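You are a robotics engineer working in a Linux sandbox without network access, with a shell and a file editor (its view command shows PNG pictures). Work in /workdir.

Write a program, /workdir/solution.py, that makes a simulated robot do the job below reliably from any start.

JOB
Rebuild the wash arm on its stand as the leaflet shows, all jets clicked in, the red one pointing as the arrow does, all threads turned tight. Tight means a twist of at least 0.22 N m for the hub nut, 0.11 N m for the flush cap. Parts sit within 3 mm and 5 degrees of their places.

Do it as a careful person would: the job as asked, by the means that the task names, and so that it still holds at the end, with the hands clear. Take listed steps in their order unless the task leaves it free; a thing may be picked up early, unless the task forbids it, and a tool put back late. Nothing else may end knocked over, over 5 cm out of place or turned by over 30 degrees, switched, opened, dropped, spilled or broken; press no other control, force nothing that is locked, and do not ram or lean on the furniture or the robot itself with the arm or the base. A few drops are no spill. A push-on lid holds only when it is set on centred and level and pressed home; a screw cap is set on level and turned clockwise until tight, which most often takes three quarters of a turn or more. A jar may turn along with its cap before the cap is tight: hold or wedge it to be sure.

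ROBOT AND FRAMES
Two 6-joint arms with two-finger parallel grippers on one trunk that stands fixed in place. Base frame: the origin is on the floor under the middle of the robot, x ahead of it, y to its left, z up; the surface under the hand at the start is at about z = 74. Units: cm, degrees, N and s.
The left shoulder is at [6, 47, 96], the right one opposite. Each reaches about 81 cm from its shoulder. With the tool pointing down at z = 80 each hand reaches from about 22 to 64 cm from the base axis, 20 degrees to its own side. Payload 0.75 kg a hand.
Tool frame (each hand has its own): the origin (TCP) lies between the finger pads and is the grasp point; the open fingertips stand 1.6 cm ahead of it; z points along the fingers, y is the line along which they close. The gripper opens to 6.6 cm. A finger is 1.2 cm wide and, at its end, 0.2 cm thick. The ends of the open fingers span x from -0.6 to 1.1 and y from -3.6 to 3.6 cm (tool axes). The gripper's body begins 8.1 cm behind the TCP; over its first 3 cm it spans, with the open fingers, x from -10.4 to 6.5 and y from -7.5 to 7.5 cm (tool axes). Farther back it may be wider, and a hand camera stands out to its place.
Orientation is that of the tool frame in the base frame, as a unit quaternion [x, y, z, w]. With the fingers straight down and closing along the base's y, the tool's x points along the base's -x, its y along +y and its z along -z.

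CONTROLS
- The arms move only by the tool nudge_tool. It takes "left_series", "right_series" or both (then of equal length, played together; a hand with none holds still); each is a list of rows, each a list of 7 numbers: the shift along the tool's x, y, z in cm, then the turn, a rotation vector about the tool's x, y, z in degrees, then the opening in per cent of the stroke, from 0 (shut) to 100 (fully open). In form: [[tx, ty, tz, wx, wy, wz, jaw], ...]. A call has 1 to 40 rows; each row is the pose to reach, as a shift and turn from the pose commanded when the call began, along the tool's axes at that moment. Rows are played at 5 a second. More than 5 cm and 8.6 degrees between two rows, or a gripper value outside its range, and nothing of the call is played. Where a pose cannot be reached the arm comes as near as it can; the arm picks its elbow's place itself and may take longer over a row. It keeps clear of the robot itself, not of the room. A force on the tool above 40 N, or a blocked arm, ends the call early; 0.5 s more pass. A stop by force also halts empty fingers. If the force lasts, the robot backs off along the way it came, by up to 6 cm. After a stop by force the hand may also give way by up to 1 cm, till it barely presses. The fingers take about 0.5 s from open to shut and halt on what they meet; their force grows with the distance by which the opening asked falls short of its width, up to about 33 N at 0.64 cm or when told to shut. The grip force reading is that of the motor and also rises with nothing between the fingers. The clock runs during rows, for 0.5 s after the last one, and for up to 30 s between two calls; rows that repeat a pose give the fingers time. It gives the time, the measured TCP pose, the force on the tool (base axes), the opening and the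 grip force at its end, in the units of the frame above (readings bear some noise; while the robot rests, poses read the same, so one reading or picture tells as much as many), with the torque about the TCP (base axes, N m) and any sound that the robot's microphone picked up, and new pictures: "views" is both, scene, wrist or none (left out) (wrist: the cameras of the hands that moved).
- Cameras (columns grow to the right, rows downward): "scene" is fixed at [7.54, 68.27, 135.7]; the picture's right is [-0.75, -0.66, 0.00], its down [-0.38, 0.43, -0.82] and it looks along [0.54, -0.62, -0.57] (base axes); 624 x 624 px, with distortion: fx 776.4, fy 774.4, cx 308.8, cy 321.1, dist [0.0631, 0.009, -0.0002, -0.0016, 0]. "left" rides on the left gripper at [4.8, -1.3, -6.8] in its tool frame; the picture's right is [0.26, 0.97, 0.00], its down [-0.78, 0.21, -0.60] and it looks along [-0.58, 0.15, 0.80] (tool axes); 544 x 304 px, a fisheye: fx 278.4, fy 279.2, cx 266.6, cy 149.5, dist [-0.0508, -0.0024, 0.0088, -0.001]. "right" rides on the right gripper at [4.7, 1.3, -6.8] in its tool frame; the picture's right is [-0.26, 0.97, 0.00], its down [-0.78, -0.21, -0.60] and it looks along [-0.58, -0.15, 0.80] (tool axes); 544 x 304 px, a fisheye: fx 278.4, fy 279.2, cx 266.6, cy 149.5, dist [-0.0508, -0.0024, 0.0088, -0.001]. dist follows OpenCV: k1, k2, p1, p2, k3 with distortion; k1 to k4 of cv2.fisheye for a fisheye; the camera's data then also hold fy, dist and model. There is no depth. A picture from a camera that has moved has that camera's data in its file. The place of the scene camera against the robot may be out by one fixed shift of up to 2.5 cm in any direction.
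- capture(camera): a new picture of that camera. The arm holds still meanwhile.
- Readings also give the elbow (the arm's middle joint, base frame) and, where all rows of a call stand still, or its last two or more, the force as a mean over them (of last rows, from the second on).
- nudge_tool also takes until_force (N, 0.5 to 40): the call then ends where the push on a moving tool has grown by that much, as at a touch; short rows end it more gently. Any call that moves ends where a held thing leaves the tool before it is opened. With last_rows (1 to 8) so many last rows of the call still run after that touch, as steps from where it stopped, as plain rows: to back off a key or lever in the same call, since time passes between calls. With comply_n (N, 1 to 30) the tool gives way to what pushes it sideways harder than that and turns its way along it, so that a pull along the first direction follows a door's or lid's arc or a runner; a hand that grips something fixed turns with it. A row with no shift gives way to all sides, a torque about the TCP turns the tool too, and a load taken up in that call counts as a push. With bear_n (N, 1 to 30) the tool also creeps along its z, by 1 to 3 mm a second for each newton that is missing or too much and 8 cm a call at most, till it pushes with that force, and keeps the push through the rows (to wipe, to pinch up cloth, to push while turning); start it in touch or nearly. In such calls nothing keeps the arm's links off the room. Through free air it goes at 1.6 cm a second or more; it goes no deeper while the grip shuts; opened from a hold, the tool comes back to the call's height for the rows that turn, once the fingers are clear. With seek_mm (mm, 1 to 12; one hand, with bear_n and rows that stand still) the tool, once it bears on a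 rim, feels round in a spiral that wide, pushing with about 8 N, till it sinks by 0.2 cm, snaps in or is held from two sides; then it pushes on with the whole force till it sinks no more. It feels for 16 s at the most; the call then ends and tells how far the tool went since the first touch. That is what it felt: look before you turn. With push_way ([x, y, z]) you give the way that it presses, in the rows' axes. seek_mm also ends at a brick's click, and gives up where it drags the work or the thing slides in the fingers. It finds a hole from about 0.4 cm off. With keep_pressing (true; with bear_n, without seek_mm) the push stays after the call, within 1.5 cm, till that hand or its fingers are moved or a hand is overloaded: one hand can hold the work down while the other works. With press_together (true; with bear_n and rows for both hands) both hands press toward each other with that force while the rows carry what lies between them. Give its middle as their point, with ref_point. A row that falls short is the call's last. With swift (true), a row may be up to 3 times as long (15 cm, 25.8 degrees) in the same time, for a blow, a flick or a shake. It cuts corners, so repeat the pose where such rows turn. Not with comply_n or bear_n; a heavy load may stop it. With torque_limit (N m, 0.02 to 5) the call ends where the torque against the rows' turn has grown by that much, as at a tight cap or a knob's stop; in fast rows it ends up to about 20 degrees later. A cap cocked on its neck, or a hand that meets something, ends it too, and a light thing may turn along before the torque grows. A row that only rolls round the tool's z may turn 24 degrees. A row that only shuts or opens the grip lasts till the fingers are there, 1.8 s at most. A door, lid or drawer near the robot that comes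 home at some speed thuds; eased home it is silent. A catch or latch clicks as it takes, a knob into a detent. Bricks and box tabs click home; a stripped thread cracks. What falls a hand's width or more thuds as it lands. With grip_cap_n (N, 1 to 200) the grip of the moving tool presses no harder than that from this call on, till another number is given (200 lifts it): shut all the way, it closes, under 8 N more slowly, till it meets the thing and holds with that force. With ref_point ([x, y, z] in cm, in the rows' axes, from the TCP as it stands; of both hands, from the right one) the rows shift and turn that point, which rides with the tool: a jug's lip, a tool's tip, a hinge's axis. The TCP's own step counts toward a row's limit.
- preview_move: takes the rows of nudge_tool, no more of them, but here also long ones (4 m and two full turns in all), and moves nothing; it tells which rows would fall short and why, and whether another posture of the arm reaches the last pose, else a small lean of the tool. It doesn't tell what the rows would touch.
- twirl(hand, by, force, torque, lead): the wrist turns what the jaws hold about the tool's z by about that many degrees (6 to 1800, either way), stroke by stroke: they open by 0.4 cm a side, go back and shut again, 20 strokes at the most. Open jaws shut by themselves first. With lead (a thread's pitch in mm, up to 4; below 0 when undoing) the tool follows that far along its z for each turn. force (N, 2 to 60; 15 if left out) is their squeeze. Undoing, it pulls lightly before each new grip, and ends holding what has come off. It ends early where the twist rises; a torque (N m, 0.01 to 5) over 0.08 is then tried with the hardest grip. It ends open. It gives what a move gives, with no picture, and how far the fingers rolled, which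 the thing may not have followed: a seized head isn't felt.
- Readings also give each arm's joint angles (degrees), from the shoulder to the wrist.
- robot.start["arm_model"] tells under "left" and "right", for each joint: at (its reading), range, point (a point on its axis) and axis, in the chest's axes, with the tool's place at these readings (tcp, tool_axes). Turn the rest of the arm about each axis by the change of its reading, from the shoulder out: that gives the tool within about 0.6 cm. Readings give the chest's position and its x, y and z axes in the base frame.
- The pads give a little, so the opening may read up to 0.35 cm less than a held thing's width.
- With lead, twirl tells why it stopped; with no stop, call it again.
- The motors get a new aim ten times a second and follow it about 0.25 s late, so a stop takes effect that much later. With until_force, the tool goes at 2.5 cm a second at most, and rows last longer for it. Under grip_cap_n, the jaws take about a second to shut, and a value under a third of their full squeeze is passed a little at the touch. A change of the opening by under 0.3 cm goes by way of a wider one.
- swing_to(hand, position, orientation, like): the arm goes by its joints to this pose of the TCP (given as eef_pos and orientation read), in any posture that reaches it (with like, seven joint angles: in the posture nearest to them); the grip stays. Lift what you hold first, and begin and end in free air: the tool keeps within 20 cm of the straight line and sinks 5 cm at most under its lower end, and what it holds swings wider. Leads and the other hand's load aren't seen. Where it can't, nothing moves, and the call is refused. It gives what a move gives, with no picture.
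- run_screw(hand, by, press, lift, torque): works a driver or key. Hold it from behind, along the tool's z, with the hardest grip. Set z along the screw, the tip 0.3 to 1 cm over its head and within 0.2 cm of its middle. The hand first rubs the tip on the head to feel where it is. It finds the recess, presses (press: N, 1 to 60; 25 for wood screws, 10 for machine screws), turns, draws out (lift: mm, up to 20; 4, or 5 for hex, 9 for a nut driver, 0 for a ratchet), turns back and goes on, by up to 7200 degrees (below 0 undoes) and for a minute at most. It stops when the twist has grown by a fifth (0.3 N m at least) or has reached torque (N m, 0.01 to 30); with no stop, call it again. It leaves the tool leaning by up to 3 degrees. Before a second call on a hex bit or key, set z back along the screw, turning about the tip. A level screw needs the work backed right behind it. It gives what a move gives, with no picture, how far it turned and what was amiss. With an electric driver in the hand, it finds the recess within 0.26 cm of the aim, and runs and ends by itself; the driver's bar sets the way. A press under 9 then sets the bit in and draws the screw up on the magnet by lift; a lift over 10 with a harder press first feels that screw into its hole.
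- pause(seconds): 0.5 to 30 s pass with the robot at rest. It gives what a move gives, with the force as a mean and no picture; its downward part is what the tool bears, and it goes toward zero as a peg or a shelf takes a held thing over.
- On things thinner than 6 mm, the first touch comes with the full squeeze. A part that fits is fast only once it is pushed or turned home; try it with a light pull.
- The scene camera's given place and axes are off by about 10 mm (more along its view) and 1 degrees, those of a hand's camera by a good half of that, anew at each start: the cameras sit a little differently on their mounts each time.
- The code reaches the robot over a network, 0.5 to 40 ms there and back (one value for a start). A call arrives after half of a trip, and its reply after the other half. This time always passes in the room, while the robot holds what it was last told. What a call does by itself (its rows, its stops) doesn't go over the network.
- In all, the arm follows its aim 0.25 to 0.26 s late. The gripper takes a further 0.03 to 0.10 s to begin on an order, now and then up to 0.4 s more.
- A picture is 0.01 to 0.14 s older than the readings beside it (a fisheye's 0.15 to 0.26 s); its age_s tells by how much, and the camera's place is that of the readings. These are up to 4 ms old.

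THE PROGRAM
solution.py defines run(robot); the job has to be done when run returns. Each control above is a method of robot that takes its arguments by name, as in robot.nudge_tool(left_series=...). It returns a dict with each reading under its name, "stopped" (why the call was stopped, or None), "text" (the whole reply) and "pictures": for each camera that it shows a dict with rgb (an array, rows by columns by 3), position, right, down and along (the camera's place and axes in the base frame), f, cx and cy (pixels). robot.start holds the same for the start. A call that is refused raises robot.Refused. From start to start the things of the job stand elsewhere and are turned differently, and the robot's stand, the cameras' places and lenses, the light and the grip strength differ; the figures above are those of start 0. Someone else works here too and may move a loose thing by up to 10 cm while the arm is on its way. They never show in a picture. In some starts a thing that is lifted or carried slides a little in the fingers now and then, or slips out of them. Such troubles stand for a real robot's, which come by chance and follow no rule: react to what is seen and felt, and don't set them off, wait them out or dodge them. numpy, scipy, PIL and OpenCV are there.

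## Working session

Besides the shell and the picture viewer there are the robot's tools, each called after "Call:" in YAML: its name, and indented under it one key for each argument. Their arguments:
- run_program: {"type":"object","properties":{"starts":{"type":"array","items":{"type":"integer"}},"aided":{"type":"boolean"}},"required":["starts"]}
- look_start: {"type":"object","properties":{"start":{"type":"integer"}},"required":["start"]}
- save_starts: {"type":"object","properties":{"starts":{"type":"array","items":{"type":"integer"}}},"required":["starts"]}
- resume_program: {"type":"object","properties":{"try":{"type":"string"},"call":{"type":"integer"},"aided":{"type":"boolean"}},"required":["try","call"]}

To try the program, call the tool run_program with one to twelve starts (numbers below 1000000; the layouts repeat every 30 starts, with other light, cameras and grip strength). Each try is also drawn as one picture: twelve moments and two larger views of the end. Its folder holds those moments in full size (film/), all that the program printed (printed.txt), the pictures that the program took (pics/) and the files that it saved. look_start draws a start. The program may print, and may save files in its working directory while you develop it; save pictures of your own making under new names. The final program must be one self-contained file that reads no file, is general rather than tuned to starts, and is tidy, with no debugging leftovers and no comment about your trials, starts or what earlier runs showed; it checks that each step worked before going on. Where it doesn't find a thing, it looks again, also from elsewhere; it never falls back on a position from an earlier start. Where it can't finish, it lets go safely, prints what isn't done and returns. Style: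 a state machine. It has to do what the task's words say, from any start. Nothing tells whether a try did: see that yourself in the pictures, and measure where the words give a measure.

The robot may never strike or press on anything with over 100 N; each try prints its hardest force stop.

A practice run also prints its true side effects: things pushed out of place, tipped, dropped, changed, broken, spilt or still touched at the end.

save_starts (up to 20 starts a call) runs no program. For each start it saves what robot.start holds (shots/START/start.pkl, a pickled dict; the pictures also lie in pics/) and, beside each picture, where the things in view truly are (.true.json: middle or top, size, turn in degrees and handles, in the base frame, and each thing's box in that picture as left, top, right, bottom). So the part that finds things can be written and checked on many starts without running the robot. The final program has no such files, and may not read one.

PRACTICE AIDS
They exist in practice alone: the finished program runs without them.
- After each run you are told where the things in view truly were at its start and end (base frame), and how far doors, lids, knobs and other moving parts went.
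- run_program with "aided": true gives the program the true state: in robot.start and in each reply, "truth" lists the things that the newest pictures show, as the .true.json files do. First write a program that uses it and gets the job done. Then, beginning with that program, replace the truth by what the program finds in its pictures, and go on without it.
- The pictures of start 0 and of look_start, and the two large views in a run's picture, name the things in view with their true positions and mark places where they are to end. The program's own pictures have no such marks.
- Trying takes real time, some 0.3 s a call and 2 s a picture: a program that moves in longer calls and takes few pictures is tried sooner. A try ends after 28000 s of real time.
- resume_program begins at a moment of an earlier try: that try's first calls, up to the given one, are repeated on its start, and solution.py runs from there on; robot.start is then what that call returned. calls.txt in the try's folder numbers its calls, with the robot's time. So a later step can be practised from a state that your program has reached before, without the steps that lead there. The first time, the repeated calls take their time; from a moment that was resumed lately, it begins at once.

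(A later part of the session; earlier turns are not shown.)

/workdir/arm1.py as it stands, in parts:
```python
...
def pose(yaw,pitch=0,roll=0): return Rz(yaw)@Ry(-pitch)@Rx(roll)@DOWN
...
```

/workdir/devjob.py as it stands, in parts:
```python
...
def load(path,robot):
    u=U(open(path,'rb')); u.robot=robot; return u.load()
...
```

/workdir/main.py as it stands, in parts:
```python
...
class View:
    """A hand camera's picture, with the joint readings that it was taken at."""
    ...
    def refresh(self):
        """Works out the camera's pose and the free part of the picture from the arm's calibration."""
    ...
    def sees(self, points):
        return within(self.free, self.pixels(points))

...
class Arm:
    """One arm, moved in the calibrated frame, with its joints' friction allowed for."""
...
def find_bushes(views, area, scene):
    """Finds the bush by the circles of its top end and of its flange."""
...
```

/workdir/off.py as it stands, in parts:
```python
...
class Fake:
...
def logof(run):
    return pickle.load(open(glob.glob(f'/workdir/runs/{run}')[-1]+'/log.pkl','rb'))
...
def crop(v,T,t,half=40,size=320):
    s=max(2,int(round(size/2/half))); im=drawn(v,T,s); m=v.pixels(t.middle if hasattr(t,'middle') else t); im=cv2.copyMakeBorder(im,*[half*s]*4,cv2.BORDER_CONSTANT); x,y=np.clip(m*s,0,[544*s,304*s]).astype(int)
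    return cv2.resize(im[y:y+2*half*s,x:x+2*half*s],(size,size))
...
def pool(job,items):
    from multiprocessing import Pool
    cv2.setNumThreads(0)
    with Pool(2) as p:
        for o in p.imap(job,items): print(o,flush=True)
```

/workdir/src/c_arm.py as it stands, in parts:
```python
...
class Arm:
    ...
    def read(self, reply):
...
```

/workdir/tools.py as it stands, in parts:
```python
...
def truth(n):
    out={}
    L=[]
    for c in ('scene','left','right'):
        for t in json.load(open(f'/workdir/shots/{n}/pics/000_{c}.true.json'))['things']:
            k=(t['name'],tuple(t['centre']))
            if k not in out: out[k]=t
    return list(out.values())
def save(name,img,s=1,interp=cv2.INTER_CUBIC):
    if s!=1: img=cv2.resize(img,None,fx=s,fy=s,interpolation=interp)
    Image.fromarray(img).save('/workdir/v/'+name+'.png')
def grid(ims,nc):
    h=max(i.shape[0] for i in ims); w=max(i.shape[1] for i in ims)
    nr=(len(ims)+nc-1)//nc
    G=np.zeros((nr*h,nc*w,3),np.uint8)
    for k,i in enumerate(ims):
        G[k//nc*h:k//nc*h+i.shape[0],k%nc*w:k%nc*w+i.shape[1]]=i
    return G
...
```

Call:
run_program:
  starts: [102,103,118,97]

```text
start 102: the program ran to its end; ended at 624 s after 389 calls; force stops 0; side effects: none; picture: runs/031_start102/film.png
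truly, at the start (base frame, cm): service stand middle [41.7, 0.5, 78.7], turned 1.0 degrees; bearing bush middle [29.7, 13.7, 75.5], turned -148.0 degrees; wash arm middle [71.9, 26.4, 76.5], turned 10.0 degrees; thrust washer middle [42.5, 27.7, 75.0], turned -94.0 degrees; hub nut middle [39.8, 34.1, 75.0], turned 176.0 degrees; flush cap middle [64.4, -37.1, 75.3], turned 84.0 degrees; flush cap middle [61.9, -20.5, 75.1], turned 102.0 degrees; spray jet middle [43.5, -26.3, 75.4], turned -25.0 degrees; spray jet middle [48.4, -21.7, 75.4], turned -177.0 degrees; spray jet middle [38.7, -32.0, 75.4], turned 40.0 degrees; spray jet middle [50.6, -25.2, 75.4], turned 178.0 degrees; spray jet middle [47.6, -49.1, 75.4], turned 102.0 degrees; drive jet middle [38.2, -42.8, 75.4], turned -14.0 degrees; jet board middle [52.0, -36.0, 74.9], turned -90.0 degrees
truly, at the end (base frame, cm): service stand middle [35.0, -8.6, 78.7], turned -2.0 degrees; bearing bush middle [35.1, -8.6, 78.9], turned -141.0 degrees; wash arm middle [35.1, -8.6, 80.0], turned -2.0 degrees; thrust washer middle [32.8, 25.4, 74.4], turned -31.0 degrees; hub nut middle [39.8, 34.1, 75.0], turned 176.0 degrees; flush cap middle [64.4, -37.1, 75.3], turned 84.0 degrees; flush cap middle [61.9, -20.5, 75.1], turned 102.0 degrees; spray jet middle [43.5, -26.3, 75.4], turned -25.0 degrees; spray jet middle [48.4, -21.7, 75.4], turned -177.0 degrees; spray jet middle [38.7, -32.0, 75.4], turned 40.0 degrees; spray jet middle [50.6, -25.2, 75.4], turned 178.0 degrees; spray jet middle [47.6, -49.1, 75.4], turned 102.0 degrees; drive jet middle [38.2, -42.8, 75.4], turned -14.0 degrees; jet board middle [52.0, -36.0, 74.9], turned -90.0 degrees; arm board middle [58.6, 25.8, 74.7], turned -90.0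 degrees

start 103: the program ran to its end; ended at 1323 s after 682 calls; force stops 0; side effects: none; picture: runs/031_start103/film.png
truly, at the start (base frame, cm): service stand middle [56.0, 5.0, 78.7], turned -57.0 degrees; bearing bush middle [39.4, 33.5, 76.1], turned -56.0 degrees; wash arm middle [71.4, 26.8, 76.8], turned 19.0 degrees; thrust washer middle [63.0, 36.6, 75.2], turned 26.0 degrees; hub nut middle [48.7, 36.7, 75.8], turned -106.0 degrees; flush cap middle [43.7, -14.8, 75.1], turned 27.0 degrees; flush cap middle [54.6, -16.0, 75.1], turned -82.0 degrees; spray jet middle [66.7, -33.2, 75.4], turned 24.0 degrees; spray jet middle [38.0, -3.6, 75.4], turned -161.0 degrees; spray jet middle [37.1, -9.2, 75.4], turned -86.0 degrees; spray jet middle [51.0, -29.2, 76.2], turned 113.0 degrees; spray jet middle [43.6, -0.3, 75.4], turned -153.0 degrees; drive jet middle [56.8, -43.5, 75.2], turned 144.0 degrees; jet board middle [52.0, -31.0, 74.9], turned -90.0 degrees; arm board middle [56.9, 29.4, 74.7], turned -88.0 degrees
truly, at the end (base frame, cm): service stand middle [34.7, -1.6, 78.7], turned -63.0 degrees; bearing bush middle [39.4, 33.5, 76.1], turned -56.0 degrees; wash arm middle [71.4, 26.8, 76.8], turned 19.0 degrees; thrust washer middle [63.0, 36.6, 75.2], turned 26.0 degrees; hub nut middle [48.7, 36.7, 75.8], turned -106.0 degrees; flush cap middle [34.0, -19.9, 75.1], turned 45.0 degrees; flush cap middle [54.6, -16.0, 75.1], turned -82.0 degrees; spray jet middle [66.7, -33.2, 75.4], turned 24.0 degrees; spray jet middle [28.3, -2.1, 75.5], turned -168.0 degrees; spray jet middle [28.1, -6.6, 75.5], turned 5.0 degrees; spray jet middle [51.0, -29.2, 76.2], turned 113.0 degrees; spray jet middle [33.0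, 21.9, 75.5], turned -99.0 degrees; drive jet middle [56.8, -43.5, 75.2], turned 144.0 degrees; jet board middle [52.0, -31.0, 74.9], turned -90.0 degrees; arm board middle [56.9, 29.4, 74.7], turned -88.0 degrees

start 118: the program ran to its end; ended at 1804 s after 1046 calls; force stops 0; side effects: none; picture: runs/031_start118/film.png
truly, at the start (base frame, cm): service stand middle [58.4, -5.8, 78.7], turned -74.0 degrees; bearing bush middle [53.9, 32.5, 76.3], turned 125.0 degrees; wash arm middle [49.7, 16.4, 75.7], turned 0.0 degrees; thrust washer middle [45.3, 37.7, 74.9], turned -13.0 degrees; hub nut middle [43.4, 28.3, 75.8], turned -68.0 degrees; flush cap middle [39.5, 2.4, 75.1], turned -154.0 degrees; flush cap middle [34.6, -18.8, 75.1], turned -115.0 degrees; spray jet middle [38.2, -5.1, 75.4], turned 131.0 degrees; spray jet middle [39.9, -41.9, 75.4], turned -96.0 degrees; spray jet middle [38.7, -25.0, 75.4], turned -149.0 degrees; spray jet middle [47.6, -30.3, 75.6], turned 82.0 degrees; spray jet middle [46.9, -41.7, 75.4], turned 151.0 degrees; drive jet middle [68.6, -37.4, 74.7], turned -152.0 degrees; jet board middle [52.0, -31.0, 74.9], turned -90.0 degrees
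truly, at the end (base frame, cm): service stand middle [35.6, -0.4, 78.7], turned -62.0 degrees; wash arm middle [35.7, -0.6, 80.0], turned 117.0 degrees; thrust washer middle [35.6, -0.4, 81.5], turned -93.0 degrees; hub nut middle [35.6, -0.4, 82.9], turned -131.0 degrees; flush cap middle [42.3, -13.2, 81.3], turned 110.0 degrees; flush cap middle [29.1, 12.1, 81.2], turned 32.0 degrees; spray jet middle [40.5, -9.9, 80.6], turned 123.0 degrees; spray jet middle [33.6, 3.4, 80.7], turned -37.0 degrees; spray jet middle [37.7, -4.6, 80.6], turned -151.0 degrees; spray jet middle [32.2, 6.1, 80.7], turned 135.0 degrees; spray jet middle [39.1, -7.2, 80.6], turned -165.0 degrees; drive jet middle [31.2, 9.0, 80.6], turned 118.0 degrees; jet board middle [52.0, -31.0, 74.9], turned -90.0 degrees; arm board middle [58.4, 29.3, 74.7], turned -86.0 degrees

start 97: the program ran to its end; ended at 1746 s after 1002 calls; force stops 0; side effects: none; picture: runs/031_start97/film.png
truly, at the start (base frame, cm): service stand middle [46.0, -8.2, 78.7], turned -108.0 degrees; bearing bush middle [36.1, 36.6, 75.5], turned -171.0 degrees; wash arm middle [61.5, 10.7, 76.2], turned 82.0 degrees; thrust washer middle [48.3, 35.5, 75.2], turned 112.0 degrees; hub nut middle [37.1, 43.6, 75.0], turned -77.0 degrees; flush cap middle [62.9, -9.5, 75.1], turned -62.0 degrees; flush cap middle [38.8, -43.0, 75.1], turned 36.0 degrees; spray jet middle [59.1, -17.8, 75.4], turned 110.0 degrees; spray jet middle [43.0, -36.3, 76.2], turned -145.0 degrees; spray jet middle [36.9, -27.4, 74.8], turned 101.0 degrees; spray jet middle [44.0, -46.2, 75.4], turned 134.0 degrees; spray jet middle [61.5, -38.9, 76.2], turned -103.0 degrees; drive jet middle [64.8, -19.3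, 75.4], turned 70.0 degrees; jet board middle [52.0, -31.0, 74.9], turned -90.0 degrees
truly, at the end (base frame, cm): service stand middle [32.1, -2.8, 78.7], turned -113.0 degrees; bearing bush middle [32.2, -2.9, 78.9], turned 152.0 degrees; wash arm middle [32.2, -2.9, 80.0], turned 67.0 degrees; thrust washer middle [32.1, -2.8, 81.5], turned 67.0 degrees; hub nut middle [32.1, -2.8, 82.9], turned -14.0 degrees; flush cap middle [37.8, 10.3, 81.2], turned 60.0 degrees; flush cap middle [26.6, -16.1, 81.3], turned 79.0 degrees; spray jet middle [33.9, 1.2, 80.7], turned 144.0 degrees; spray jet middle [29.2, -9.8, 80.7], turned -99.0 degrees; spray jet middle [35.1, 4.0, 80.7], turned 70.0 degrees; spray jet middle [28.1, -12.6, 80.7], turned -167.0 degrees; spray jet middle [30.4, -7.0, 80.7], turned -51.0 degrees; drive jet middle [36.7, 6.6, 80.6], turned 67.0 degrees; jet board middle [52.0, -31.0, 74.9], turned -90.0 degrees; arm board middle [57.0, 29.0, 74.7], turned -90.0 degrees
```

```bash
cd /workdir; cat s.sh o.sh; ./s.sh 031 | cut -c1-220 | head -120
```

```text
#!/bin/bash
# s.sh runprefix : troubles and milestones
for d in /workdir/runs/$1*; do echo "== $d"; grep -n "^[a-zA-Z]\|heard: [^s]\|Error\|\] check\|\] drag" $d/out.txt | awk '/\] check|\] drag/{gsub(/[0-9]*:\[/,""); printf "%s:%s%s ",$1,substr($3,1,1),substr($4,1,5); n=1; next} {if(n)print ""; n=0; print substr($0,1,150)}'; done
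#!/bin/bash
# o.sh [run] : compact trace
d=$(ls -d /workdir/runs/${1:-}* | tail -1); echo $d; cut -c1-${W:-140} $d/out.txt | grep -v "\] choose\|\] recover\|\] plan_\|^    [a-z ]* \[.*\] tilt .* yaw"
== /workdir/runs/031_start102
76:dbeari 157:cbeari 199:cwash 
113:thrust washer, insert: the thrust washer can't be fitted as it is held
132:thrust washer, insert: the thrust washer can't be fitted as it is held
151:thrust washer, insert: the thrust washer can't be fitted as it is held
170:thrust washer, insert: the thrust washer can't be fitted as it is held
189:thrust washer, insert: the thrust washer can't be fitted as it is held
208:thrust washer, insert: the thrust washer can't be fitted as it is held
227:thrust washer, insert: the thrust washer can't be fitted as it is held
236:cpu 71.2 calls 389 time 623.9
== /workdir/runs/031_start103
139:dbeari 223:dbeari 
127:bearing bush, plan_clearing: the bearing bush can't be gripped where it is
155:bearing bush, plan_clearing: the bearing bush can't be gripped where it is
183:bearing bush, plan_clearing: the bearing bush can't be gripped where it is
194:bearing bush, plan_clearing: the bearing bush can't be gripped where it is
222:bearing bush, plan_clearing: the bearing bush can't be gripped where it is
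250:bearing bush, plan_clearing: the bearing bush can't be gripped where it is
278:bearing bush, plan_clearing: the bearing bush can't be gripped where it is
283:cpu 261.9 calls 682 time 1322.8
== /workdir/runs/031_start118
130:dbeari 208:cbeari 254:cwash 297:cthrus 401:chub 460:cflush 
292:flush cap, insert: the stand isn't where it was
601:cflush 686:cspray 
394:     heard: pop
720:cspray 
424:     heard: pop
769:cspray 
460:     heard: pop
806:cspray 879:cspray 1023:cdrive 
668:cpu 153.0 calls 1046 time 1804.1
== /workdir/runs/031_start97
76:dbeari 183:cbeari 226:cwash 258:cthrus 343:chub 393:cflush 477:cflush 509:cspray 547:cspray 579:cspray 626:cspray 
445:spray jet, pick: the spray jet isn't where it was
785:cspray 
568:drive jet, click: the drive jet doesn't click in
580:drive jet, pick: the drive jet isn't where it was
978:cdrive 
674:cpu 138.1 calls 1002 time 1746.1
```

```bash
cd /workdir && sed -n 1,135p runs/031_start102/out.txt | cut -c1-170
```

```text
[0 t=0] survey bearing bush 0.0 l 03:02:20
    stand [41.39  0.26 78.61] tilt 0 yaw 1 0.62
    arm board [59.22 25.75 74.57] tilt 0 yaw 0 0.63
    jet board [ 51.62 -36.25  74.85] tilt 0 yaw -0 0.68
    wash arm [71.62 26.2  76.36] tilt 1 yaw 10 0.69
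    hub nut [39.47 33.98 74.94] tilt 0 yaw -6 0.87
    thrust washer [42.24 27.59 74.93] tilt 26 yaw -0 0.77
    flush cap [ 61.62 -20.71  75.02] tilt 0 yaw -40 0.86
    flush cap [ 64.04 -37.37  75.18] tilt 92 yaw -101 0.78
    spray jet [ 48.05 -21.94  75.37] tilt 0 yaw 21 0.77
    spray jet [ 50.25 -25.44  75.37] tilt 0 yaw -8 0.75
    spray jet [ 43.13 -26.53  75.36] tilt 0 yaw 17 0.72
    spray jet [ 47.2  -49.4   75.37] tilt 0 yaw -0 0.71
    spray jet [ 38.29 -32.24  75.37] tilt 0 yaw -20 0.70
    drive jet [ 37.89 -42.65  75.34] tilt 0 yaw -13 0.81
    bearing bush [29.33 13.53 75.31] tilt 0 yaw -4 0.73
[76 t=116.6] choose bearing bush 0.0 r 03:04:55
    shift [-7. -9.  0.]
[76 t=116.6] drag bearing bush 0.0 r 03:04:55
    #79 stand 0.72 d [0.04 0.01 0.06] z 74.10 dyaw -0.1 tilt 0.2
    land n2 miss [0.07 0.05 0.15]
    #84 stand 0.63 d [ 0.03 -0.    0.04] z 74.14 dyaw 0.1 tilt 0.2
    sink miss [ 0.02 -0.07 -0.15]
    grip 0.00 -> 3.96 [41.06  0.13 77.51] 
    grip 5.62 -> 5.62 [33.84 -9.14 77.58] 
[94 t=174.8] choose bearing bush 0.0 r 03:05:32
[94 t=174.8] look_again bearing bush 0.0 r 03:05:32
    inspect 3
    stand [34.66 -8.76 78.57] tilt 0 yaw -3 0.62
    stand [34.66 -8.76 78.57] tilt 0 yaw -3 0.62
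[104 t=195.8] choose bearing bush 0.0 r 03:05:45
[104 t=195.8] plan_fitting bearing bush 0.0 r 03:05:45
[104 t=195.8] plan_clearing bearing bush 0.0 r 03:05:45
    plan left bearing bush [29.33 13.53 75.31] tilt 0 lean 0 cost 2.2 open 3.3 q [-55.  31. 106.   1.  43. -51.] put_down 2 cpu 2.8
[104 t=195.8] pick bearing bush 0.0 r 03:05:47
    #108 part 0.50/0.50 d [0.02 0.04 0.  ] tilt 0.9
    land n2 miss [ 0.02  0.01 -0.14]
    #113 part 0.46/0.46 d [ 0.01 -0.01  0.  ] tilt 0.7
    sink miss [-0.01 -0.06 -0.06]
    grip 0.00 -> 1.44 [29.7  13.52 76.78] 
    #117 held 0.42 [0.45 0.01 2.92] d [ 0.06  0.01 -0.  ] [-0.2  1.4  0. ]
    #120 held 0.47 [0.45 0.02 2.92] d [0.   0.01 0.  ] [-0.2  0.1  0. ]
[120 t=223.5] put_down bearing bush 0.0 l 03:06:08
    #123 held 0.49 [0.45 0.02 2.92] d [-0.01  0.   -0.  ] [ 0.  -0.2 -0. ]
    land n1 miss [ 0.04 -0.04 -0.03]
    sink miss [ 0.02 -0.02 -0.12]
    grip 2.56 -> 2.55 [28.35  3.09 76.81] 
[128 t=235.3] choose bearing bush 0.0 l 03:06:17
[128 t=235.3] plan_fitting bearing bush 0.0 l 03:06:17
    plan right bearing bush [28.    3.   75.45] tilt 0 lean 0 cost 2.0 open 3.3 q [66. 53. 62.  0. 65. 56.] insert  cpu 3.0
[128 t=235.3] pick bearing bush 0.0 l 03:06:20
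    #132 part 0.47/0.47 d [-0.09 -0.04  0.  ] tilt 0.6
    land n2 miss [-0.03 -0.   -0.08]
    #137 part 0.50/0.50 d [-0.02 -0.01 -0.  ] tilt 1.1
    sink miss [ 0.06 -0.06 -0.1 ]
    grip 0.00 -> 1.45 [28.15  3.06 76.96] 
    #141 held 0.48 [0.33 0.02 2.96] d [ 0.06  0.02 -0.  ] [ 0.1 -0.6 -0. ]
    #144 held 0.48 [0.34 0.01 2.98] d [ 0.01 -0.01  0.02] [0.3 0.2 0.1]
[144 t=261.2] insert bearing bush 0.0 r 03:06:39
    #147 held 0.56 [0.34 0.01 2.96] d [ 0.01  0.   -0.02] [0.2 0.2 0. ]
    #147 stand 0.65 d [-0.01 -0.02  0.08] z 74.09 dyaw 0.1 tilt 0.1
    land n3 miss [-0.03 -0.   -0.03]
    #153 held 0.54 [0.34 0.02 2.98] d [-0.    0.    0.02] [-0.1 -0.   0.1]
    #153 stand 0.62 d [-0.01  0.   -0.  ] z 74.09 dyaw 0.0 tilt 0.1
    sink miss [ 0.1  -0.04  0.05]
[154 t=274.3] lower bearing bush 0.0 r 03:06:52
    grip 2.56 -> 2.56 [34.88 -8.66 80.38] 
[157 t=280.4] check bearing bush 0.0 r 03:06:58
    #160 stand 0.64 d [-0.01 -0.02 -0.02] z 74.07 dyaw -0.1 tilt 0.3
    #160 on seat bearing bush 0 0.50 [-0.01  0.04  0.04] tilt 1.1 yaw 0.0
[160 t=283.9] choose bearing bush 0.0 r 03:07:00
[160 t=283.9] plan_fitting wash arm 0.0 r 03:07:00
    plan left wash arm [71.62 26.2  76.36] tilt 1 lean -35 cost 28.3 open 6.0 q [-21.  63.  47.  18.  37. -32.] insert  cpu 0.2
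[160 t=283.9] pick wash arm 0.0 r 03:07:01
    #164 part 0.56/0.56 d [-0.02  0.06  0.  ] tilt 0.3
    land n3 miss [-0.16  0.1  -0.2 ]
    #170 part 0.49/0.49 d [-0.09  0.    0.07] tilt 0.3
    land n1 miss [-0.04  0.08 -0.01]
    #173 part 0.49/0.49 d [-0.    0.01 -0.  ] tilt 0.3
    sink miss [ 0.    0.01 -0.16]
    grip 0.00 -> 4.27 [71.18 26.27 77.43] 
    #177 held 0.47 [ 1.25 -0.03  2.29] d [ 0.   -0.03 -0.07] [ 0.3  0.  -0.7]
    #185 held 0.37 [ 1.28 -0.03  2.22] d [ 0.04  0.01 -0.07] [-2.6 -0.7 -3. ]
[185 t=318.8] insert wash arm 0.0 l 03:07:29
    #188 held 0.62 [ 1.12 -0.03  2.37] d [-0.16  0.    0.15] [-0.1 -1.8 -0.1]
    #188 stand 0.39 d [0.01 0.13 0.  ] z 74.00 dyaw 0.3 tilt 0.0
    land n4 miss [ 0.01 -0.01  0.1 ]
    #195 held 0.64 [ 1.11 -0.    2.38] d [-0.    0.02  0.01] [-0.2  0.   0.2]
    #195 stand 0.53 d [-0.04 -0.02 -0.03] z 73.97 dyaw -0.4 tilt 0.1
    sink miss [-0.08  0.02  0.03]
[196 t=339.0] lower wash arm 0.0 l 03:07:50
    grip 5.34 -> 5.33 [34.44 -8.58 80.91] 
[199 t=344.7] check wash arm 0.0 l 03:07:56
    #202 stand 0.60 d [-0.1  -0.03  0.12] z 74.09 dyaw -0.2 tilt 0.1
    #202 on seat wash arm 0 0.60 [ 0.07 -0.01  0.03] tilt 0.3 yaw 0.1
[202 t=347.9] choose wash arm 0.0 l 03:07:58
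[202 t=347.9] look_again thrust washer 0.0 l 03:07:59
    inspect 2
    stand [34.53 -8.71 78.56] tilt 0 yaw -3 0.62
    thrust washer [41.23 27.6  74.87] tilt 24 yaw 2 0.77
[208 t=361.1] choose thrust washer 0.0 l 03:08:07
[208 t=361.1] plan_fitting thrust washer 0.0 l 03:08:07
    plan left thrust washer [41.23 27.6  74.87] tilt 24 lean 15 cost 3.7 open 4.7 q [-31.  28. 115.   9.  30. -39.] insert  cpu 2.1
[208 t=361.1] pick thrust washer 0.0 l 03:08:09
    #211 part 0.63/0.72 d [-0.02 -0.04 -0.02] tilt 23.7
    land n2 miss [-0.07  0.   -0.  ]
    #216 part 0.55/0.67 d [ 0.08  0.06 -0.05] tilt 30.5
    sink miss [-0.08  0.   -0.13]
    grip 0.00 -> 3.02 [41.23 27.44 76.3 ] 
    #220 held 0.42 [ 0.37 -0.02  1.81] d [ 0.14 -0.02 -0.01] [0.3 6.1 0. ]
    #223 held 0.51 [ 0.37 -0.03  1.74] d [ 0.   -0.01 -0.08] [1.2 1.8 0.2]
[223 t=380.4] insert thrust washer 0.0 l 03:08:24
thrust washer, insert: the thrust washer can't be fitted as it is held
[223 t=380.4] recover thrust washer 0.0 l 03:08:24
[225 t=385.1] put_down thrust washer 0.0 l 03:08:28
    #228 held 0.51 [ 0.36 -0.03  1.76] d [-0.   -0.    0.02] [ 0.2 -0.3  0.1]
    land n2 miss [-0.05 -0.04  0.01]
    sink miss [-0.03 -0.08 -0.2 ]
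    grip 4.04 -> 4.00 [36.11 25.57 75.65] 
[234 t=398.0] choose thrust washer 0.0 l 03:08:38
[234 t=398.0] plan_fitting thrust washer 0.0 l 03:08:38
    plan left thrust washer [35.5  25.5  74.36] tilt 0 lean 10 cost 4.6 open 4.7 q [-42.  25. 122.  18.  29. 103.] insert  cpu 1.8
[234 t=398.0] pick thrust washer 0.0 l 03:08:40
    #237 part 0.69/0.74 d [-0.03  0.01  0.  ] tilt 0.6
    land n2 miss [-0.01 -0.01  0.03]
    #242 part 0.64/0.72 d [0.   0.02 0.  ] tilt 1.2
    sink miss [-0.17  0.03 -0.16]
    grip 0.00 -> 2.90 [34.98 25.31 75.77] 
    #246 held 0.60 [ 0.21 -0.05  1.85] d [ 0.02 -0.05  0.  ] [ 0.9 -0.2  0.2]
    #249 held 0.63 [ 0.25 -0.04  1.8 ] d [ 0.04  0.01 -0.04] [-0.5  1.9  0. ]
[249 t=420.9] insert thrust washer 0.0 l 03:08:58
thrust washer, insert: the thrust washer can't be fitted as it is held
[249 t=420.9] recover thrust washer 0.0 l 03:08:58
[251 t=426.0] put_down thrust washer 0.0 l 03:09:02
    #254 held 0.63 [ 0.25 -0.03  1.81] d [0.01 0.01 0.  ] [-0.6  0.4  0. ]
```

```bash
cd /workdir && sed -n '1,20p;100,160p;190,225p' runs/031_start103/out.txt | cut -c1-170
```

```text
[0 t=0] survey bearing bush 0.0 l 03:02:20
    stand [55.93  5.69 78.61] tilt 0 yaw -56 0.65
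    arm board [56.63 30.13 74.56] tilt 0 yaw 3 0.56
    jet board [ 52.23 -30.4   74.83] tilt 0 yaw 0 0.63
    wash arm [71.19 27.69 76.57] tilt 4 yaw 19 0.67
    hub nut [48.31 37.48 75.76] tilt 5 yaw 11 0.73
    thrust washer [62.69 37.47 75.  ] tilt 0 yaw 1 0.79
    flush cap [ 54.68 -15.39  75.01] tilt 0 yaw 18 0.89
    flush cap [ 43.78 -14.22  75.02] tilt 0 yaw -3 0.87
    spray jet [ 67.02 -32.48  75.36] tilt 0 yaw -36 0.76
    spray jet [ 51.25 -28.61  76.03] tilt 0 yaw -6 0.71
    spray jet [43.55  0.26 75.36] tilt 0 yaw -11 0.68
    spray jet [37.97 -3.09 75.37] tilt 0 yaw 8 0.65
    spray jet [37.12 -8.71 75.37] tilt 0 yaw -10 0.61
    drive jet [ 57.51 -42.59  74.8 ] tilt 165 yaw 144 0.75
    bearing bush [71.55 27.78 76.18] tilt 15 yaw -17 0.54
[76 t=119.2] choose bearing bush 0.0 r 03:05:01
[76 t=119.2] plan_clearing bearing bush 0.0 r 03:05:02
    plan left spray jet [43.55  0.26 75.36] tilt 0 lean 5 cost 3.5 open 3.2 q [ -50.   61.   46.   -2.   69. -159.] put_down 2 cpu 2.3
[76 t=119.2] pick bearing bush 0.0 r 03:05:04
    sink miss [-0.12 -0.09 -0.4 ]
    grip 3.62 -> 3.58 [ 34.16 -20.09  75.79] 
[223 t=400.9] choose bearing bush 0.0 r 03:08:25
    shift [-5. -1.  0.]
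[223 t=400.9] drag bearing bush 0.0 r 03:08:25
    #227 stand 0.53 d [0.02 0.07 0.09] z 74.14 dyaw -0.1 tilt 0.4
    land n3 miss [-0.01  0.12  0.03]
    #233 stand 0.46 d [-0.02 -0.01 -0.03] z 74.10 dyaw 0.1 tilt 0.3
    sink miss [-0.06  0.15 -0.26]
    land n1 miss [-0.06  0.02 -0.14]
    #238 stand 0.48 d [0.01 0.01 0.04] z 74.14 dyaw -0.1 tilt 0.4
    sink miss [-0.06 -0.01  0.04]
    grip 0.00 -> 4.00 [40.78  0.25 77.36] 
    grip 5.62 -> 5.63 [34.76 -1.16 77.59] 
[245 t=438.2] choose bearing bush 0.0 l 03:08:51
[245 t=438.2] look_again bearing bush 0.0 l 03:08:51
    inspect 3
    stand [34.67 -1.1  78.62] tilt 0 yaw -62 0.65
    stand [34.67 -1.1  78.62] tilt 0 yaw -62 0.65
[254 t=453.5] choose bearing bush 0.0 l 03:09:03
[254 t=453.5] look_again bearing bush 0.0 l 03:09:03
    inspect 2
    stand [34.67 -1.1  78.62] tilt 0 yaw -62 0.65
    bearing bush [70.8  27.22 76.13] tilt 25 yaw -7 0.54
[260 t=467.6] choose bearing bush 0.0 l 03:09:12
[260 t=467.6] plan_fitting bearing bush 0.0 l 03:09:12
[260 t=467.6] plan_clearing bearing bush 0.0 l 03:09:12
bearing bush, plan_clearing: the bearing bush can't be gripped where it is
[260 t=467.6] recover bearing bush 0.0 l 03:09:20
    grip 6.60 -> 6.60 [62.76 20.92 82.18] 
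[263 t=480.6] choose bearing bush 0.0 l 03:09:26
[263 t=480.6] look_again bearing bush 0.0 l 03:09:26
    inspect 2
    inspect 3
    stand [34.67 -1.1  78.62] tilt 0 yaw -62 0.65
    bearing bush [70.8  27.22 76.13] tilt 25 yaw -7 0.54
[278 t=508.8] search bearing bush 0.0 l 03:09:47
    stand [34.66 -1.09 78.65] tilt 0 yaw -62 0.72
    arm board [56.63 30.12 74.57] tilt 0 yaw 3 0.57
    jet board [ 52.22 -30.39  74.84] tilt 0 yaw 0 0.74
    wash arm [71.17 27.7  76.59] tilt 4 yaw 19 0.69
    hub nut [48.33 37.46 75.6 ] tilt 0 yaw 20 0.73
    thrust washer [62.7  37.47 75.01] tilt 0 yaw 2 0.81
    flush cap [ 34.11 -19.4   75.03] tilt 0 yaw 9 0.89
    flush cap [ 54.68 -15.39  75.01] tilt 0 yaw -20 0.88
    spray jet [ 67.01 -32.47  75.37] tilt 0 yaw -14 0.77
    spray jet [28.12 -6.19 75.38] tilt 0 yaw -12 0.70
    spray jet [ 51.23 -28.6   76.01] tilt 0 yaw 7 0.68
    spray jet [28.21 -1.65 75.38] tilt 0 yaw 8 0.68
    spray jet [32.66 22.42 75.38] tilt 0 yaw 6 0.63
    drive jet [ 57.49 -42.59  74.82] tilt 167 yaw 144 0.75
    bearing bush [ 50.79 -30.44  75.11] tilt 1 yaw -29 0.54
[341 t=602.9] choose bearing bush 0.0 r 03:11:15
[341 t=602.9] plan_fitting bearing bush 0.0 r 03:11:15
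[341 t=602.9] plan_clearing bearing bush 0.0 r 03:11:16
bearing bush, plan_clearing: the bearing bush can't be gripped where it is
[341 t=602.9] recover bearing bush 0.0 r 03:11:29
    grip 6.60 -> 6.59 [ 46.21 -31.85  94.89] 
[344 t=637.1] choose bearing bush 0.0 r 03:11:45
[344 t=637.1] look_again bearing bush 0.0 r 03:11:45
    inspect 2
    bearing bush [70.83 27.24 76.09] tilt 24 yaw 8 0.56
[433 t=819.0] choose bearing bush 0.0 l 03:14:07
[433 t=819.0] plan_fitting bearing bush 0.0 l 03:14:07
[433 t=819.0] plan_clearing bearing bush 0.0 l 03:14:07
bearing bush, plan_clearing: the bearing bush can't be gripped where it is
[433 t=819.0] recover bearing bush 0.0 l 03:14:14
    grip 6.60 -> 6.60 [62.56 21.22 81.45] 
[436 t=831.1] choose bearing bush 0.0 l 03:14:20
[436 t=831.1] look_again bearing bush 0.0 l 03:14:20
    inspect 2
    inspect 3
    stand [34.67 -1.08 78.65] tilt 0 yaw 118 0.71
    bearing bush [70.83 27.24 76.09] tilt 24 yaw 8 0.56
[451 t=859.3] search bearing bush 0.0 l 03:14:39
    stand [34.66 -1.09 78.65] tilt 0 yaw -62 0.72
    arm board [56.6  30.12 74.57] tilt 0 yaw 3 0.57
    jet board [ 52.22 -30.39  74.84] tilt 0 yaw 1 0.74
    wash arm [71.16 27.7  76.58] tilt 4 yaw 19 0.69
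    hub nut [48.33 37.45 75.6 ] tilt 0 yaw 25 0.73
    thrust washer [62.67 37.47 75.01] tilt 0 yaw -1 0.81
    flush cap [ 54.67 -15.39  75.01] tilt 0 yaw -22 0.90
    flush cap [ 34.1  -19.41  75.03] tilt 0 yaw -2 0.89
    spray jet [ 67.   -32.47  75.37] tilt 0 yaw -13 0.76
    spray jet [28.13 -6.19 75.38] tilt 0 yaw -3 0.70
    spray jet [28.22 -1.65 75.38] tilt 0 yaw 9 0.68
    spray jet [ 51.23 -28.6   76.01] tilt 0 yaw 6 0.67
    spray jet [32.67 22.43 75.38] tilt 0 yaw 7 0.61
    drive jet [ 57.49 -42.6   74.83] tilt 168 yaw 146 0.74
    bearing bush [ 50.83 -30.46  75.45] tilt 0 yaw -19 0.49
[514 t=952.9] choose bearing bush 0.0 r 03:16:02
[514 t=952.9] plan_fitting bearing bush 0.0 r 03:16:02
[514 t=952.9] plan_clearing bearing bush 0.0 r 03:16:03
bearing bush, plan_clearing: the bearing bush can't be gripped where it is
[514 t=952.9] recover bearing bush 0.0 r 03:16:16
    grip 6.60 -> 6.59 [ 45.98 -32.21  94.32] 
[517 t=987.4] choose bearing bush 0.0 r 03:16:30
```

```bash
cd /workdir && cat off.py tools.py | head -90; cat src/b_camera.py | sed -n 60,142p
```

```text
"""dev only: offline access to logged runs"""
import pickle, glob, numpy as np, cv2
from tools import save, grid, truth
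import main as M
np.set_printoptions(precision=2,suppress=True,linewidth=200)
class Fake:
    def __init__(s,start): s.start=start
def logof(run):
    return pickle.load(open(glob.glob(f'/workdir/runs/{run}')[-1]+'/log.pkl','rb'))
def views(run):
    L=logof(run); R=Fake(L[0][2]); A={s:M.Arm(R,s) for s in M.SIGN}; V=[]
    for name,k,r in L:
        if name=='capture':
            a=A[k['camera']]; v=M.View(a,r['pictures'][a.side]); V.append(v)
        elif 'left_eef_pos' in r:
            for a in A.values(): a.read(r)
    return A,V
def loaded(run,name='rough'):
    A,V=views(run); C=pickle.load(open(glob.glob(f'/workdir/runs/{run}')[-1]+f'/{name}.pkl','rb'))
    for s,a in A.items(): a.errors,a.expected,a.sureness=C[s]
    for v in V: v.refresh()
    T=[M.Thing(KINDS[k],M.Pose(p,R),M.LEVEL if k in('stand','arm board','jet board') else M.LOOSE) for k,p,R in C.get('things',[])]
    return A,V,T
KINDS={k.name:k for k in (M.JET,M.DRIVE_JET,M.CAP,M.NUT,M.WASHER,M.BUSH,M.WASH_ARM,M.STAND,M.ARM_BOARD,M.JET_BOARD)}
TN={'stand':'service stand'}
def store(run,name,A,T):
    C={s:(a.errors,a.expected,a.sureness) for s,a in A.items()}; C['things']=[(t.kind.name,t.pose.p,t.pose.R) for t in T]
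    pickle.dump(C,open(glob.glob(f'/workdir/runs/{run}')[-1]+f'/{name}.pkl','wb'))
def versus(t,n):
    L=[x for x in truth(n) if x['name']==TN.get(t.kind.name,t.kind.name)]
    if not L: return None,None
    x=min(L,key=lambda x:np.linalg.norm(x['centre']-t.middle)); return t.middle-x['centre'],x
def drawn(v,T,s=2,gam=.8):
    im=cv2.resize((255*(v.rgb/255.)**gam).astype(np.uint8),None,fx=s,fy=s,interpolation=cv2.INTER_CUBIC)
    for t in T:
        for e in M.traces(t,[v],T):
            for a,w in zip(e.pixels,e.weights): cv2.circle(im,tuple(np.round(((a+.5)*s-.5)*8).astype(int)),7,(255,0,255) if w==1 else (0,255,255),-1,cv2.LINE_AA,3)
    return im
def crop(v,T,t,half=40,size=320):
    s=max(2,int(round(size/2/half))); im=drawn(v,T,s); m=v.pixels(t.middle if hasattr(t,'middle') else t); im=cv2.copyMakeBorder(im,*[half*s]*4,cv2.BORDER_CONSTANT); x,y=np.clip(m*s,0,[544*s,304*s]).astype(int)
    return cv2.resize(im[y:y+2*half*s,x:x+2*half*s],(size,size))
SURVEYS=[r.split('/')[-1] for r in sorted(glob.glob('/workdir/runs/01[67]_*'))]
def lay(r): return int(r.split('start')[1])%30
def pool(job,items):
    from multiprocessing import Pool
    cv2.setNumThreads(0)
    with Pool(2) as p:
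        for o in p.imap(job,items): print(o,flush=True)
import pickle, json, numpy as np, cv2
from PIL import Image
def start(n): return pickle.load(open(f'/workdir/shots/{n}/start.pkl','rb'))
def truth(n):
    out={}
    L=[]
    for c in ('scene','left','right'):
        for t in json.load(open(f'/workdir/shots/{n}/pics/000_{c}.true.json'))['things']:
            k=(t['name'],tuple(t['centre']))
            if k not in out: out[k]=t
    return list(out.values())
def save(name,img,s=1,interp=cv2.INTER_CUBIC):
    if s!=1: img=cv2.resize(img,None,fx=s,fy=s,interpolation=interp)
    Image.fromarray(img).save('/workdir/v/'+name+'.png')
def grid(ims,nc):
    h=max(i.shape[0] for i in ims); w=max(i.shape[1] for i in ims)
    nr=(len(ims)+nc-1)//nc
    G=np.zeros((nr*h,nc*w,3),np.uint8)
    for k,i in enumerate(ims):
        G[k//nc*h:k//nc*h+i.shape[0],k%nc*w:k%nc*w+i.shape[1]]=i
    return G
K=(278.4,279.2,266.6,149.5); DK=(-0.0508,-0.0024,0.0088,-0.001)
def proj(X):
    X=np.asarray(X,float); r=np.hypot(X[...,0],X[...,1])+1e-12; t=np.arctan2(r,X[...,2]); t2=t*t
    s=t*(1+t2*(DK[0]+t2*(DK[1]+t2*(DK[2]+t2*DK[3]))))/r
    return np.stack([K[0]*s*X[...,0]+K[2],K[1]*s*X[...,1]+K[3]],-1)
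def unproj(u):
    u=np.asarray(u,float); x=(u[...,0]-K[2])/K[0]; y=(u[...,1]-K[3])/K[1]; d=np.hypot(x,y)+1e-12; t=d.copy()
    for _ in range(8):
        t2=t*t; t=d/(1+t2*(DK[0]+t2*(DK[1]+t2*(DK[2]+t2*DK[3]))))
    s=np.sin(t)/d
    return np.stack([x*s,y*s,np.cos(t)],-1)
def campose(p): return np.array(p['position']),np.array([p['right'],p['down'],p['along']]).T
    u = np.round(pixels).astype(int)
    on = (u >= 0).all(-1) & (u[..., 0] < mask.shape[1]) & (u[..., 1] < mask.shape[0])
    u[~on] = 0
    return on & mask[u[..., 1], u[..., 0]]


def ramp(values, low, high):
    return np.clip((values - low) / (high - low), 0, 1)


# A colour's direction in the plane of (red - green, green - blue), and the strengths between which it sets in.
COLOURS = {"blue": (-0.45, -0.89, 0.28, 0.37), "navy": (-0.45, -0.89, 0.08, 0.14), "green": (-0.83, 0.55, 0.15, 0.3),
           "red": (1.0, 0.02, 0.18, 0.34), "yellow": (0.32, 0.95, 0.18, 0.36)}


class View:
    """A hand camera's picture, with the joint readings that it was taken at."""

    def __init__(self, arm, picture):
        self.arm, self.width, self.lens = arm, arm.width, Lens(picture)
        self.rgb, self.masks = picture["rgb"].astype(np.float32), {}
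        u, _, v = np.linalg.svd(np.array([picture["right"], picture["down"], picture["along"]]).T)
        self.q = backward(arm.side, Pose(picture["position"], u @ v) @ camera_mount(arm.side).inverse())
        self.refresh()

    def camera(self, errors):
        return true_tool(self.arm.side, errors, self.q) @ camera_mount(self.arm.side, errors)

    def refresh(self):
        """Works out the camera's pose and the free part of the picture from the arm's calibration."""
        mount = camera_mount(self.arm.side, self.arm.errors)
        self.tool = true_tool(self.arm.side, self.arm.errors, self.q)
        self.eye = self.tool @ mount
        fingers = np.zeros(self.rgb.shape[:2], np.uint8)
        for sign in (1, -1):
            corners = finger_corners(self.width, sign, np.arange(0, 9.7, 0.6))
            corners = np.concatenate([corners, (corners[:, :2] + corners[:, 2:]) / 2], 1)
            sections = self.lens.pixels(mount.local(corners))
            for a, b in zip(sections, sections[1:]):
                fill_hull(fingers, np.r_[a, b])
        rows, columns = np.indices(fingers.shape)
        radius = np.hypot(columns - self.lens.centre[0], rows - self.lens.centre[1]) / self.lens.f[0]
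        self.free = ~grow(fingers, 3) & (radius < 0.96)
        self.free[:3] = self.free[-3:] = self.free[:, :3] = self.free[:, -3:] = False

    def pixels(self, points):
        return self.lens.pixels(self.eye.local(points))

    def rays(self, pixels):
        return self.lens.rays(pixels) @ self.eye.R.T

    def sees(self, points):
        return within(self.free, self.pixels(points))

    def slopes(self):
        """How the camera shifts and turns with each of the arm's errors."""
        moved = [self.camera(self.arm.errors + 0.01 * e) for e in np.eye(len(ERROR_SPREAD))]
        return np.array([np.r_[m.p - self.eye.p, turn_of(m.R @ self.eye.R.T)] for m in moved]).T / 0.01

    def mask(self, colour):
        """How surely each pixel has this colour, from 0 to 1."""
        if colour not in self.masks:
            self.masks[colour] = (self.darkness() if colour == "dark" else self.tint(colour)).astype(np.float32)
        return self.masks[colour]

    def tint(self, colour):
        some = self.rgb[::6, ::6].reshape(-1, 3)
        grey = some[(some.min(1) > 60) & (some.max(1) < 220) & (np.ptp(some, axis=1) < 0.2 * some.max(1))]
        cast = np.median(np.vstack([grey / grey.mean(1)[:, None], np.ones((30, 3))]), 0)
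        r, g, b = cv2.split(cv2.GaussianBlur(self.rgb, (0, 0), 0.6) / cast.astype(np.float32))
        level = np.maximum(np.maximum(r, g), b) + 10
        u, v, low, high = COLOURS[colour]
        along, across = (u * (r - g) + v * (g - b)) / level, (v * (r - g) - u * (g - b)) / level
        return ramp(along, low, high) * (abs(across) < 0.05 + 0.35 * along)

    def darkness(self):
        """Small patches that are much darker than what lies round them, and have no colour."""
        smooth = cv2.GaussianBlur(self.rgb, (0, 0), 0.6)
        level = smooth.max(2)
        size = int(4.0 * self.lens.f[0] / max(self.eye.p[2] - TABLE - 2, 8)) | 1
        ground = cv2.morphologyEx(level, cv2.MORPH_CLOSE, np.ones((size, size), np.uint8))
        ground = np.minimum(np.maximum(ground, 80), 170)
        return ramp(1 - level / ground, 0.15, 0.35) * (level - smooth.min(2) < 8 + 0.15 * level)
```

```bash
cd /workdir && cat > t28.py <<'EOF'
# survey of a run: store, and show crops of a place
import sys; from off import *
import off
def survey(run):
    L=logof(run)[:77]; R=Fake(L[0][2]); A={s:M.Arm(R,s) for s in M.SIGN}; V=[]
    for name,k,r in L:
        if name=='capture': a=A[k['camera']]; V.append(M.View(a,r['pictures'][a.side]))
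        elif 'left_eef_pos' in r:
            for a in A.values(): a.read(r)
    return A,V
def stocked(run):
    import devjob as DJ
    A,V=survey(run); n=[int(l.split()[0]) for l in open(f'runs/{run}/snap/index')][1]; J,_=DJ.load(f'runs/{run}/snap/{n}.pkl',None)
    for a in J.arms: A[a.side].errors=a.errors
    for v in V: v.refresh()
    return A,V,J.things
if __name__=='__main__':
    A,V,T=stocked(sys.argv[1]); p=np.array(sys.argv[2:5],float)
    W=[v for v in V if v.sees(p)]
    save('a',grid([crop(v,[],p,40,240) for v in W],4)); print(len(W))
EOF
python3 t28.py 031_start103 39.1 34.2 76.0
```

```text
5
```

View /workdir/v/a.png

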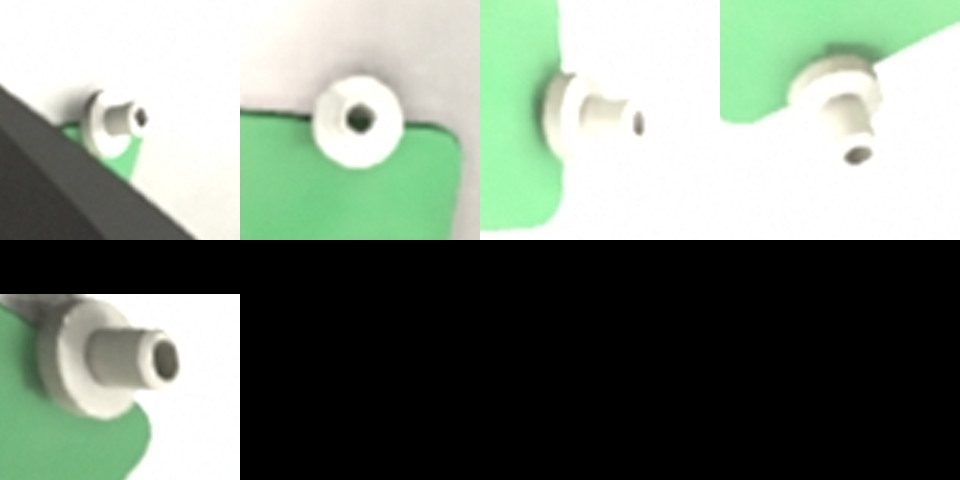

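```bash
cd /workdir && cat > t29.py <<'EOF'
import sys; from t28 import *
def job(run):
    A,V,T=stocked(run); S=[t for t in T if t.kind is not M.BUSH]
    tr=[x for x in truth(lay(run)) if x['name']=='bearing bush']; c=tr[0]['centre'] if tr else None
    F=M.find_bushes(V,M.COUNTER,S)
    return run+' '+str(c)+'\n'+'\n'.join('   %s t%.0f %.2f'%(t.middle,t.pose.tilt,t.score) for t in sorted(F,key=lambda t:-t.score))
pool(job,sys.argv[1:])
EOF
python3 t29.py 031_start103 031_start102 031_start97 031_start118; python3 - <<'EOF'
from tools import *
for n in range(30):
    t=[x for x in truth(n) if x['name']=='bearing bush']
    print(n,t and (t[0]['centre'],t[0].get('size')))
EOF
```

```text
031_start103 [39.4, 33.5, 76.1]
   [71.59 27.76 76.23] t18 0.58
   [71.55 27.77 76.19] t15 0.57
   [ 50.6  -35.88  74.62] t9 0.45
   [ 72.5  -19.31  76.22] t27 0.41
   [ 72.24 -19.47  76.25] t26 0.40
   [ 72.23 -22.68  76.03] t19 0.40
031_start102 [29.7, 13.7, 75.5]
   [29.34 13.53 75.39] t0 0.74
   [29.34 13.53 75.39] t0 0.74
   [29.34 13.53 75.39] t0 0.74
   [29.34 13.53 75.39] t0 0.74
   [72.42 26.07 75.9 ] t30 0.52
   [72.6  26.04 75.95] t36 0.49
031_start97 [36.1, 36.6, 75.5]
   [36.02 37.2  75.44] t0 0.76
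   [36.02 37.2  75.44] t0 0.76
   [36.02 37.2  75.44] t0 0.76
   [61.86 11.65 75.71] t13 0.54
   [36.21 37.1  75.45] t0 0.51
   [61.75 11.67 75.69] t8 0.51
031_start118 [53.9, 32.5, 76.3]
   [53.74 32.08 76.1 ] t0 0.70
   [53.74 32.08 76.1 ] t0 0.70
   [49.38 16.12 75.43] t0 0.48
   [53.95 32.21 76.06] t0 0.47
   [53.38 32.21 76.3 ] t22 0.43
   [49.62 15.5  75.17] t22 0.34
0 ([63.8, 39.0, 76.0], [3.2, 3.0, 3.0])
1 ([46.8, 41.8, 75.5], [3.2, 3.0, 3.0])
2 ([35.3, 0.1, 75.5], [3.2, 3.0, 3.0])
3 ([45.7, 20.5, 76.0], [3.2, 3.0, 3.0])
4 ([47.7, 13.4, 75.5], [3.2, 3.0, 3.0])
5 ([48.8, 33.9, 75.5], [3.2, 3.0, 3.0])
6 ([59.8, 1.2, 75.5], [3.2, 3.0, 3.0])
7 ([36.1, 36.6, 75.5], [3.2, 3.0, 3.0])
8 ([46.0, 39.3, 75.9], [3.2, 3.0, 3.0])
9 ([62.5, 21.2, 76.3], [3.2, 3.0, 3.0])
10 ([61.5, -13.2, 75.5], [3.2, 3.0, 3.0])
11 ([66.2, 34.8, 76.3], [3.2, 3.0, 3.0])
12 ([29.7, 13.7, 75.5], [3.2, 3.0, 3.0])
13 ([39.4, 33.5, 76.1], [3.2, 3.0, 3.0])
14 ([67.1, 37.4, 76.3], [3.2, 3.0, 3.0])
15 ([54.4, 45.8, 75.5], [3.2, 3.0, 3.0])
16 ([72.5, 30.2, 76.3], [3.2, 3.0, 3.0])
17 ([62.1, -9.3, 75.5], [3.2, 3.0, 3.0])
18 ([40.4, 5.7, 75.5], [3.2, 3.0, 3.0])
19 ([48.2, 9.2, 75.5], [3.2, 3.0, 3.0])
20 ([74.0, 35.6, 76.3], [3.2, 3.0, 3.0])
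21 ([50.3, 15.9, 75.5], [3.2, 3.0, 3.0])
22 ([67.0, 27.8, 76.3], [3.2, 3.0, 3.0])
23 ([43.4, 12.9, 75.5], [3.2, 3.0, 3.0])
24 ([39.8, 35.1, 76.0], [3.2, 3.0, 3.0])
25 ([37.5, 10.6, 75.5], [3.2, 3.0, 3.0])
26 ([46.6, 37.3, 76.3], [3.2, 3.0, 3.0])
27 ([58.5, 11.4, 75.5], [3.2, 3.0, 3.0])
28 ([53.9, 32.5, 76.3], [3.2, 3.0, 3.0])
29 ([68.4, 8.0, 75.5], [3.2, 3.0, 3.0])
```

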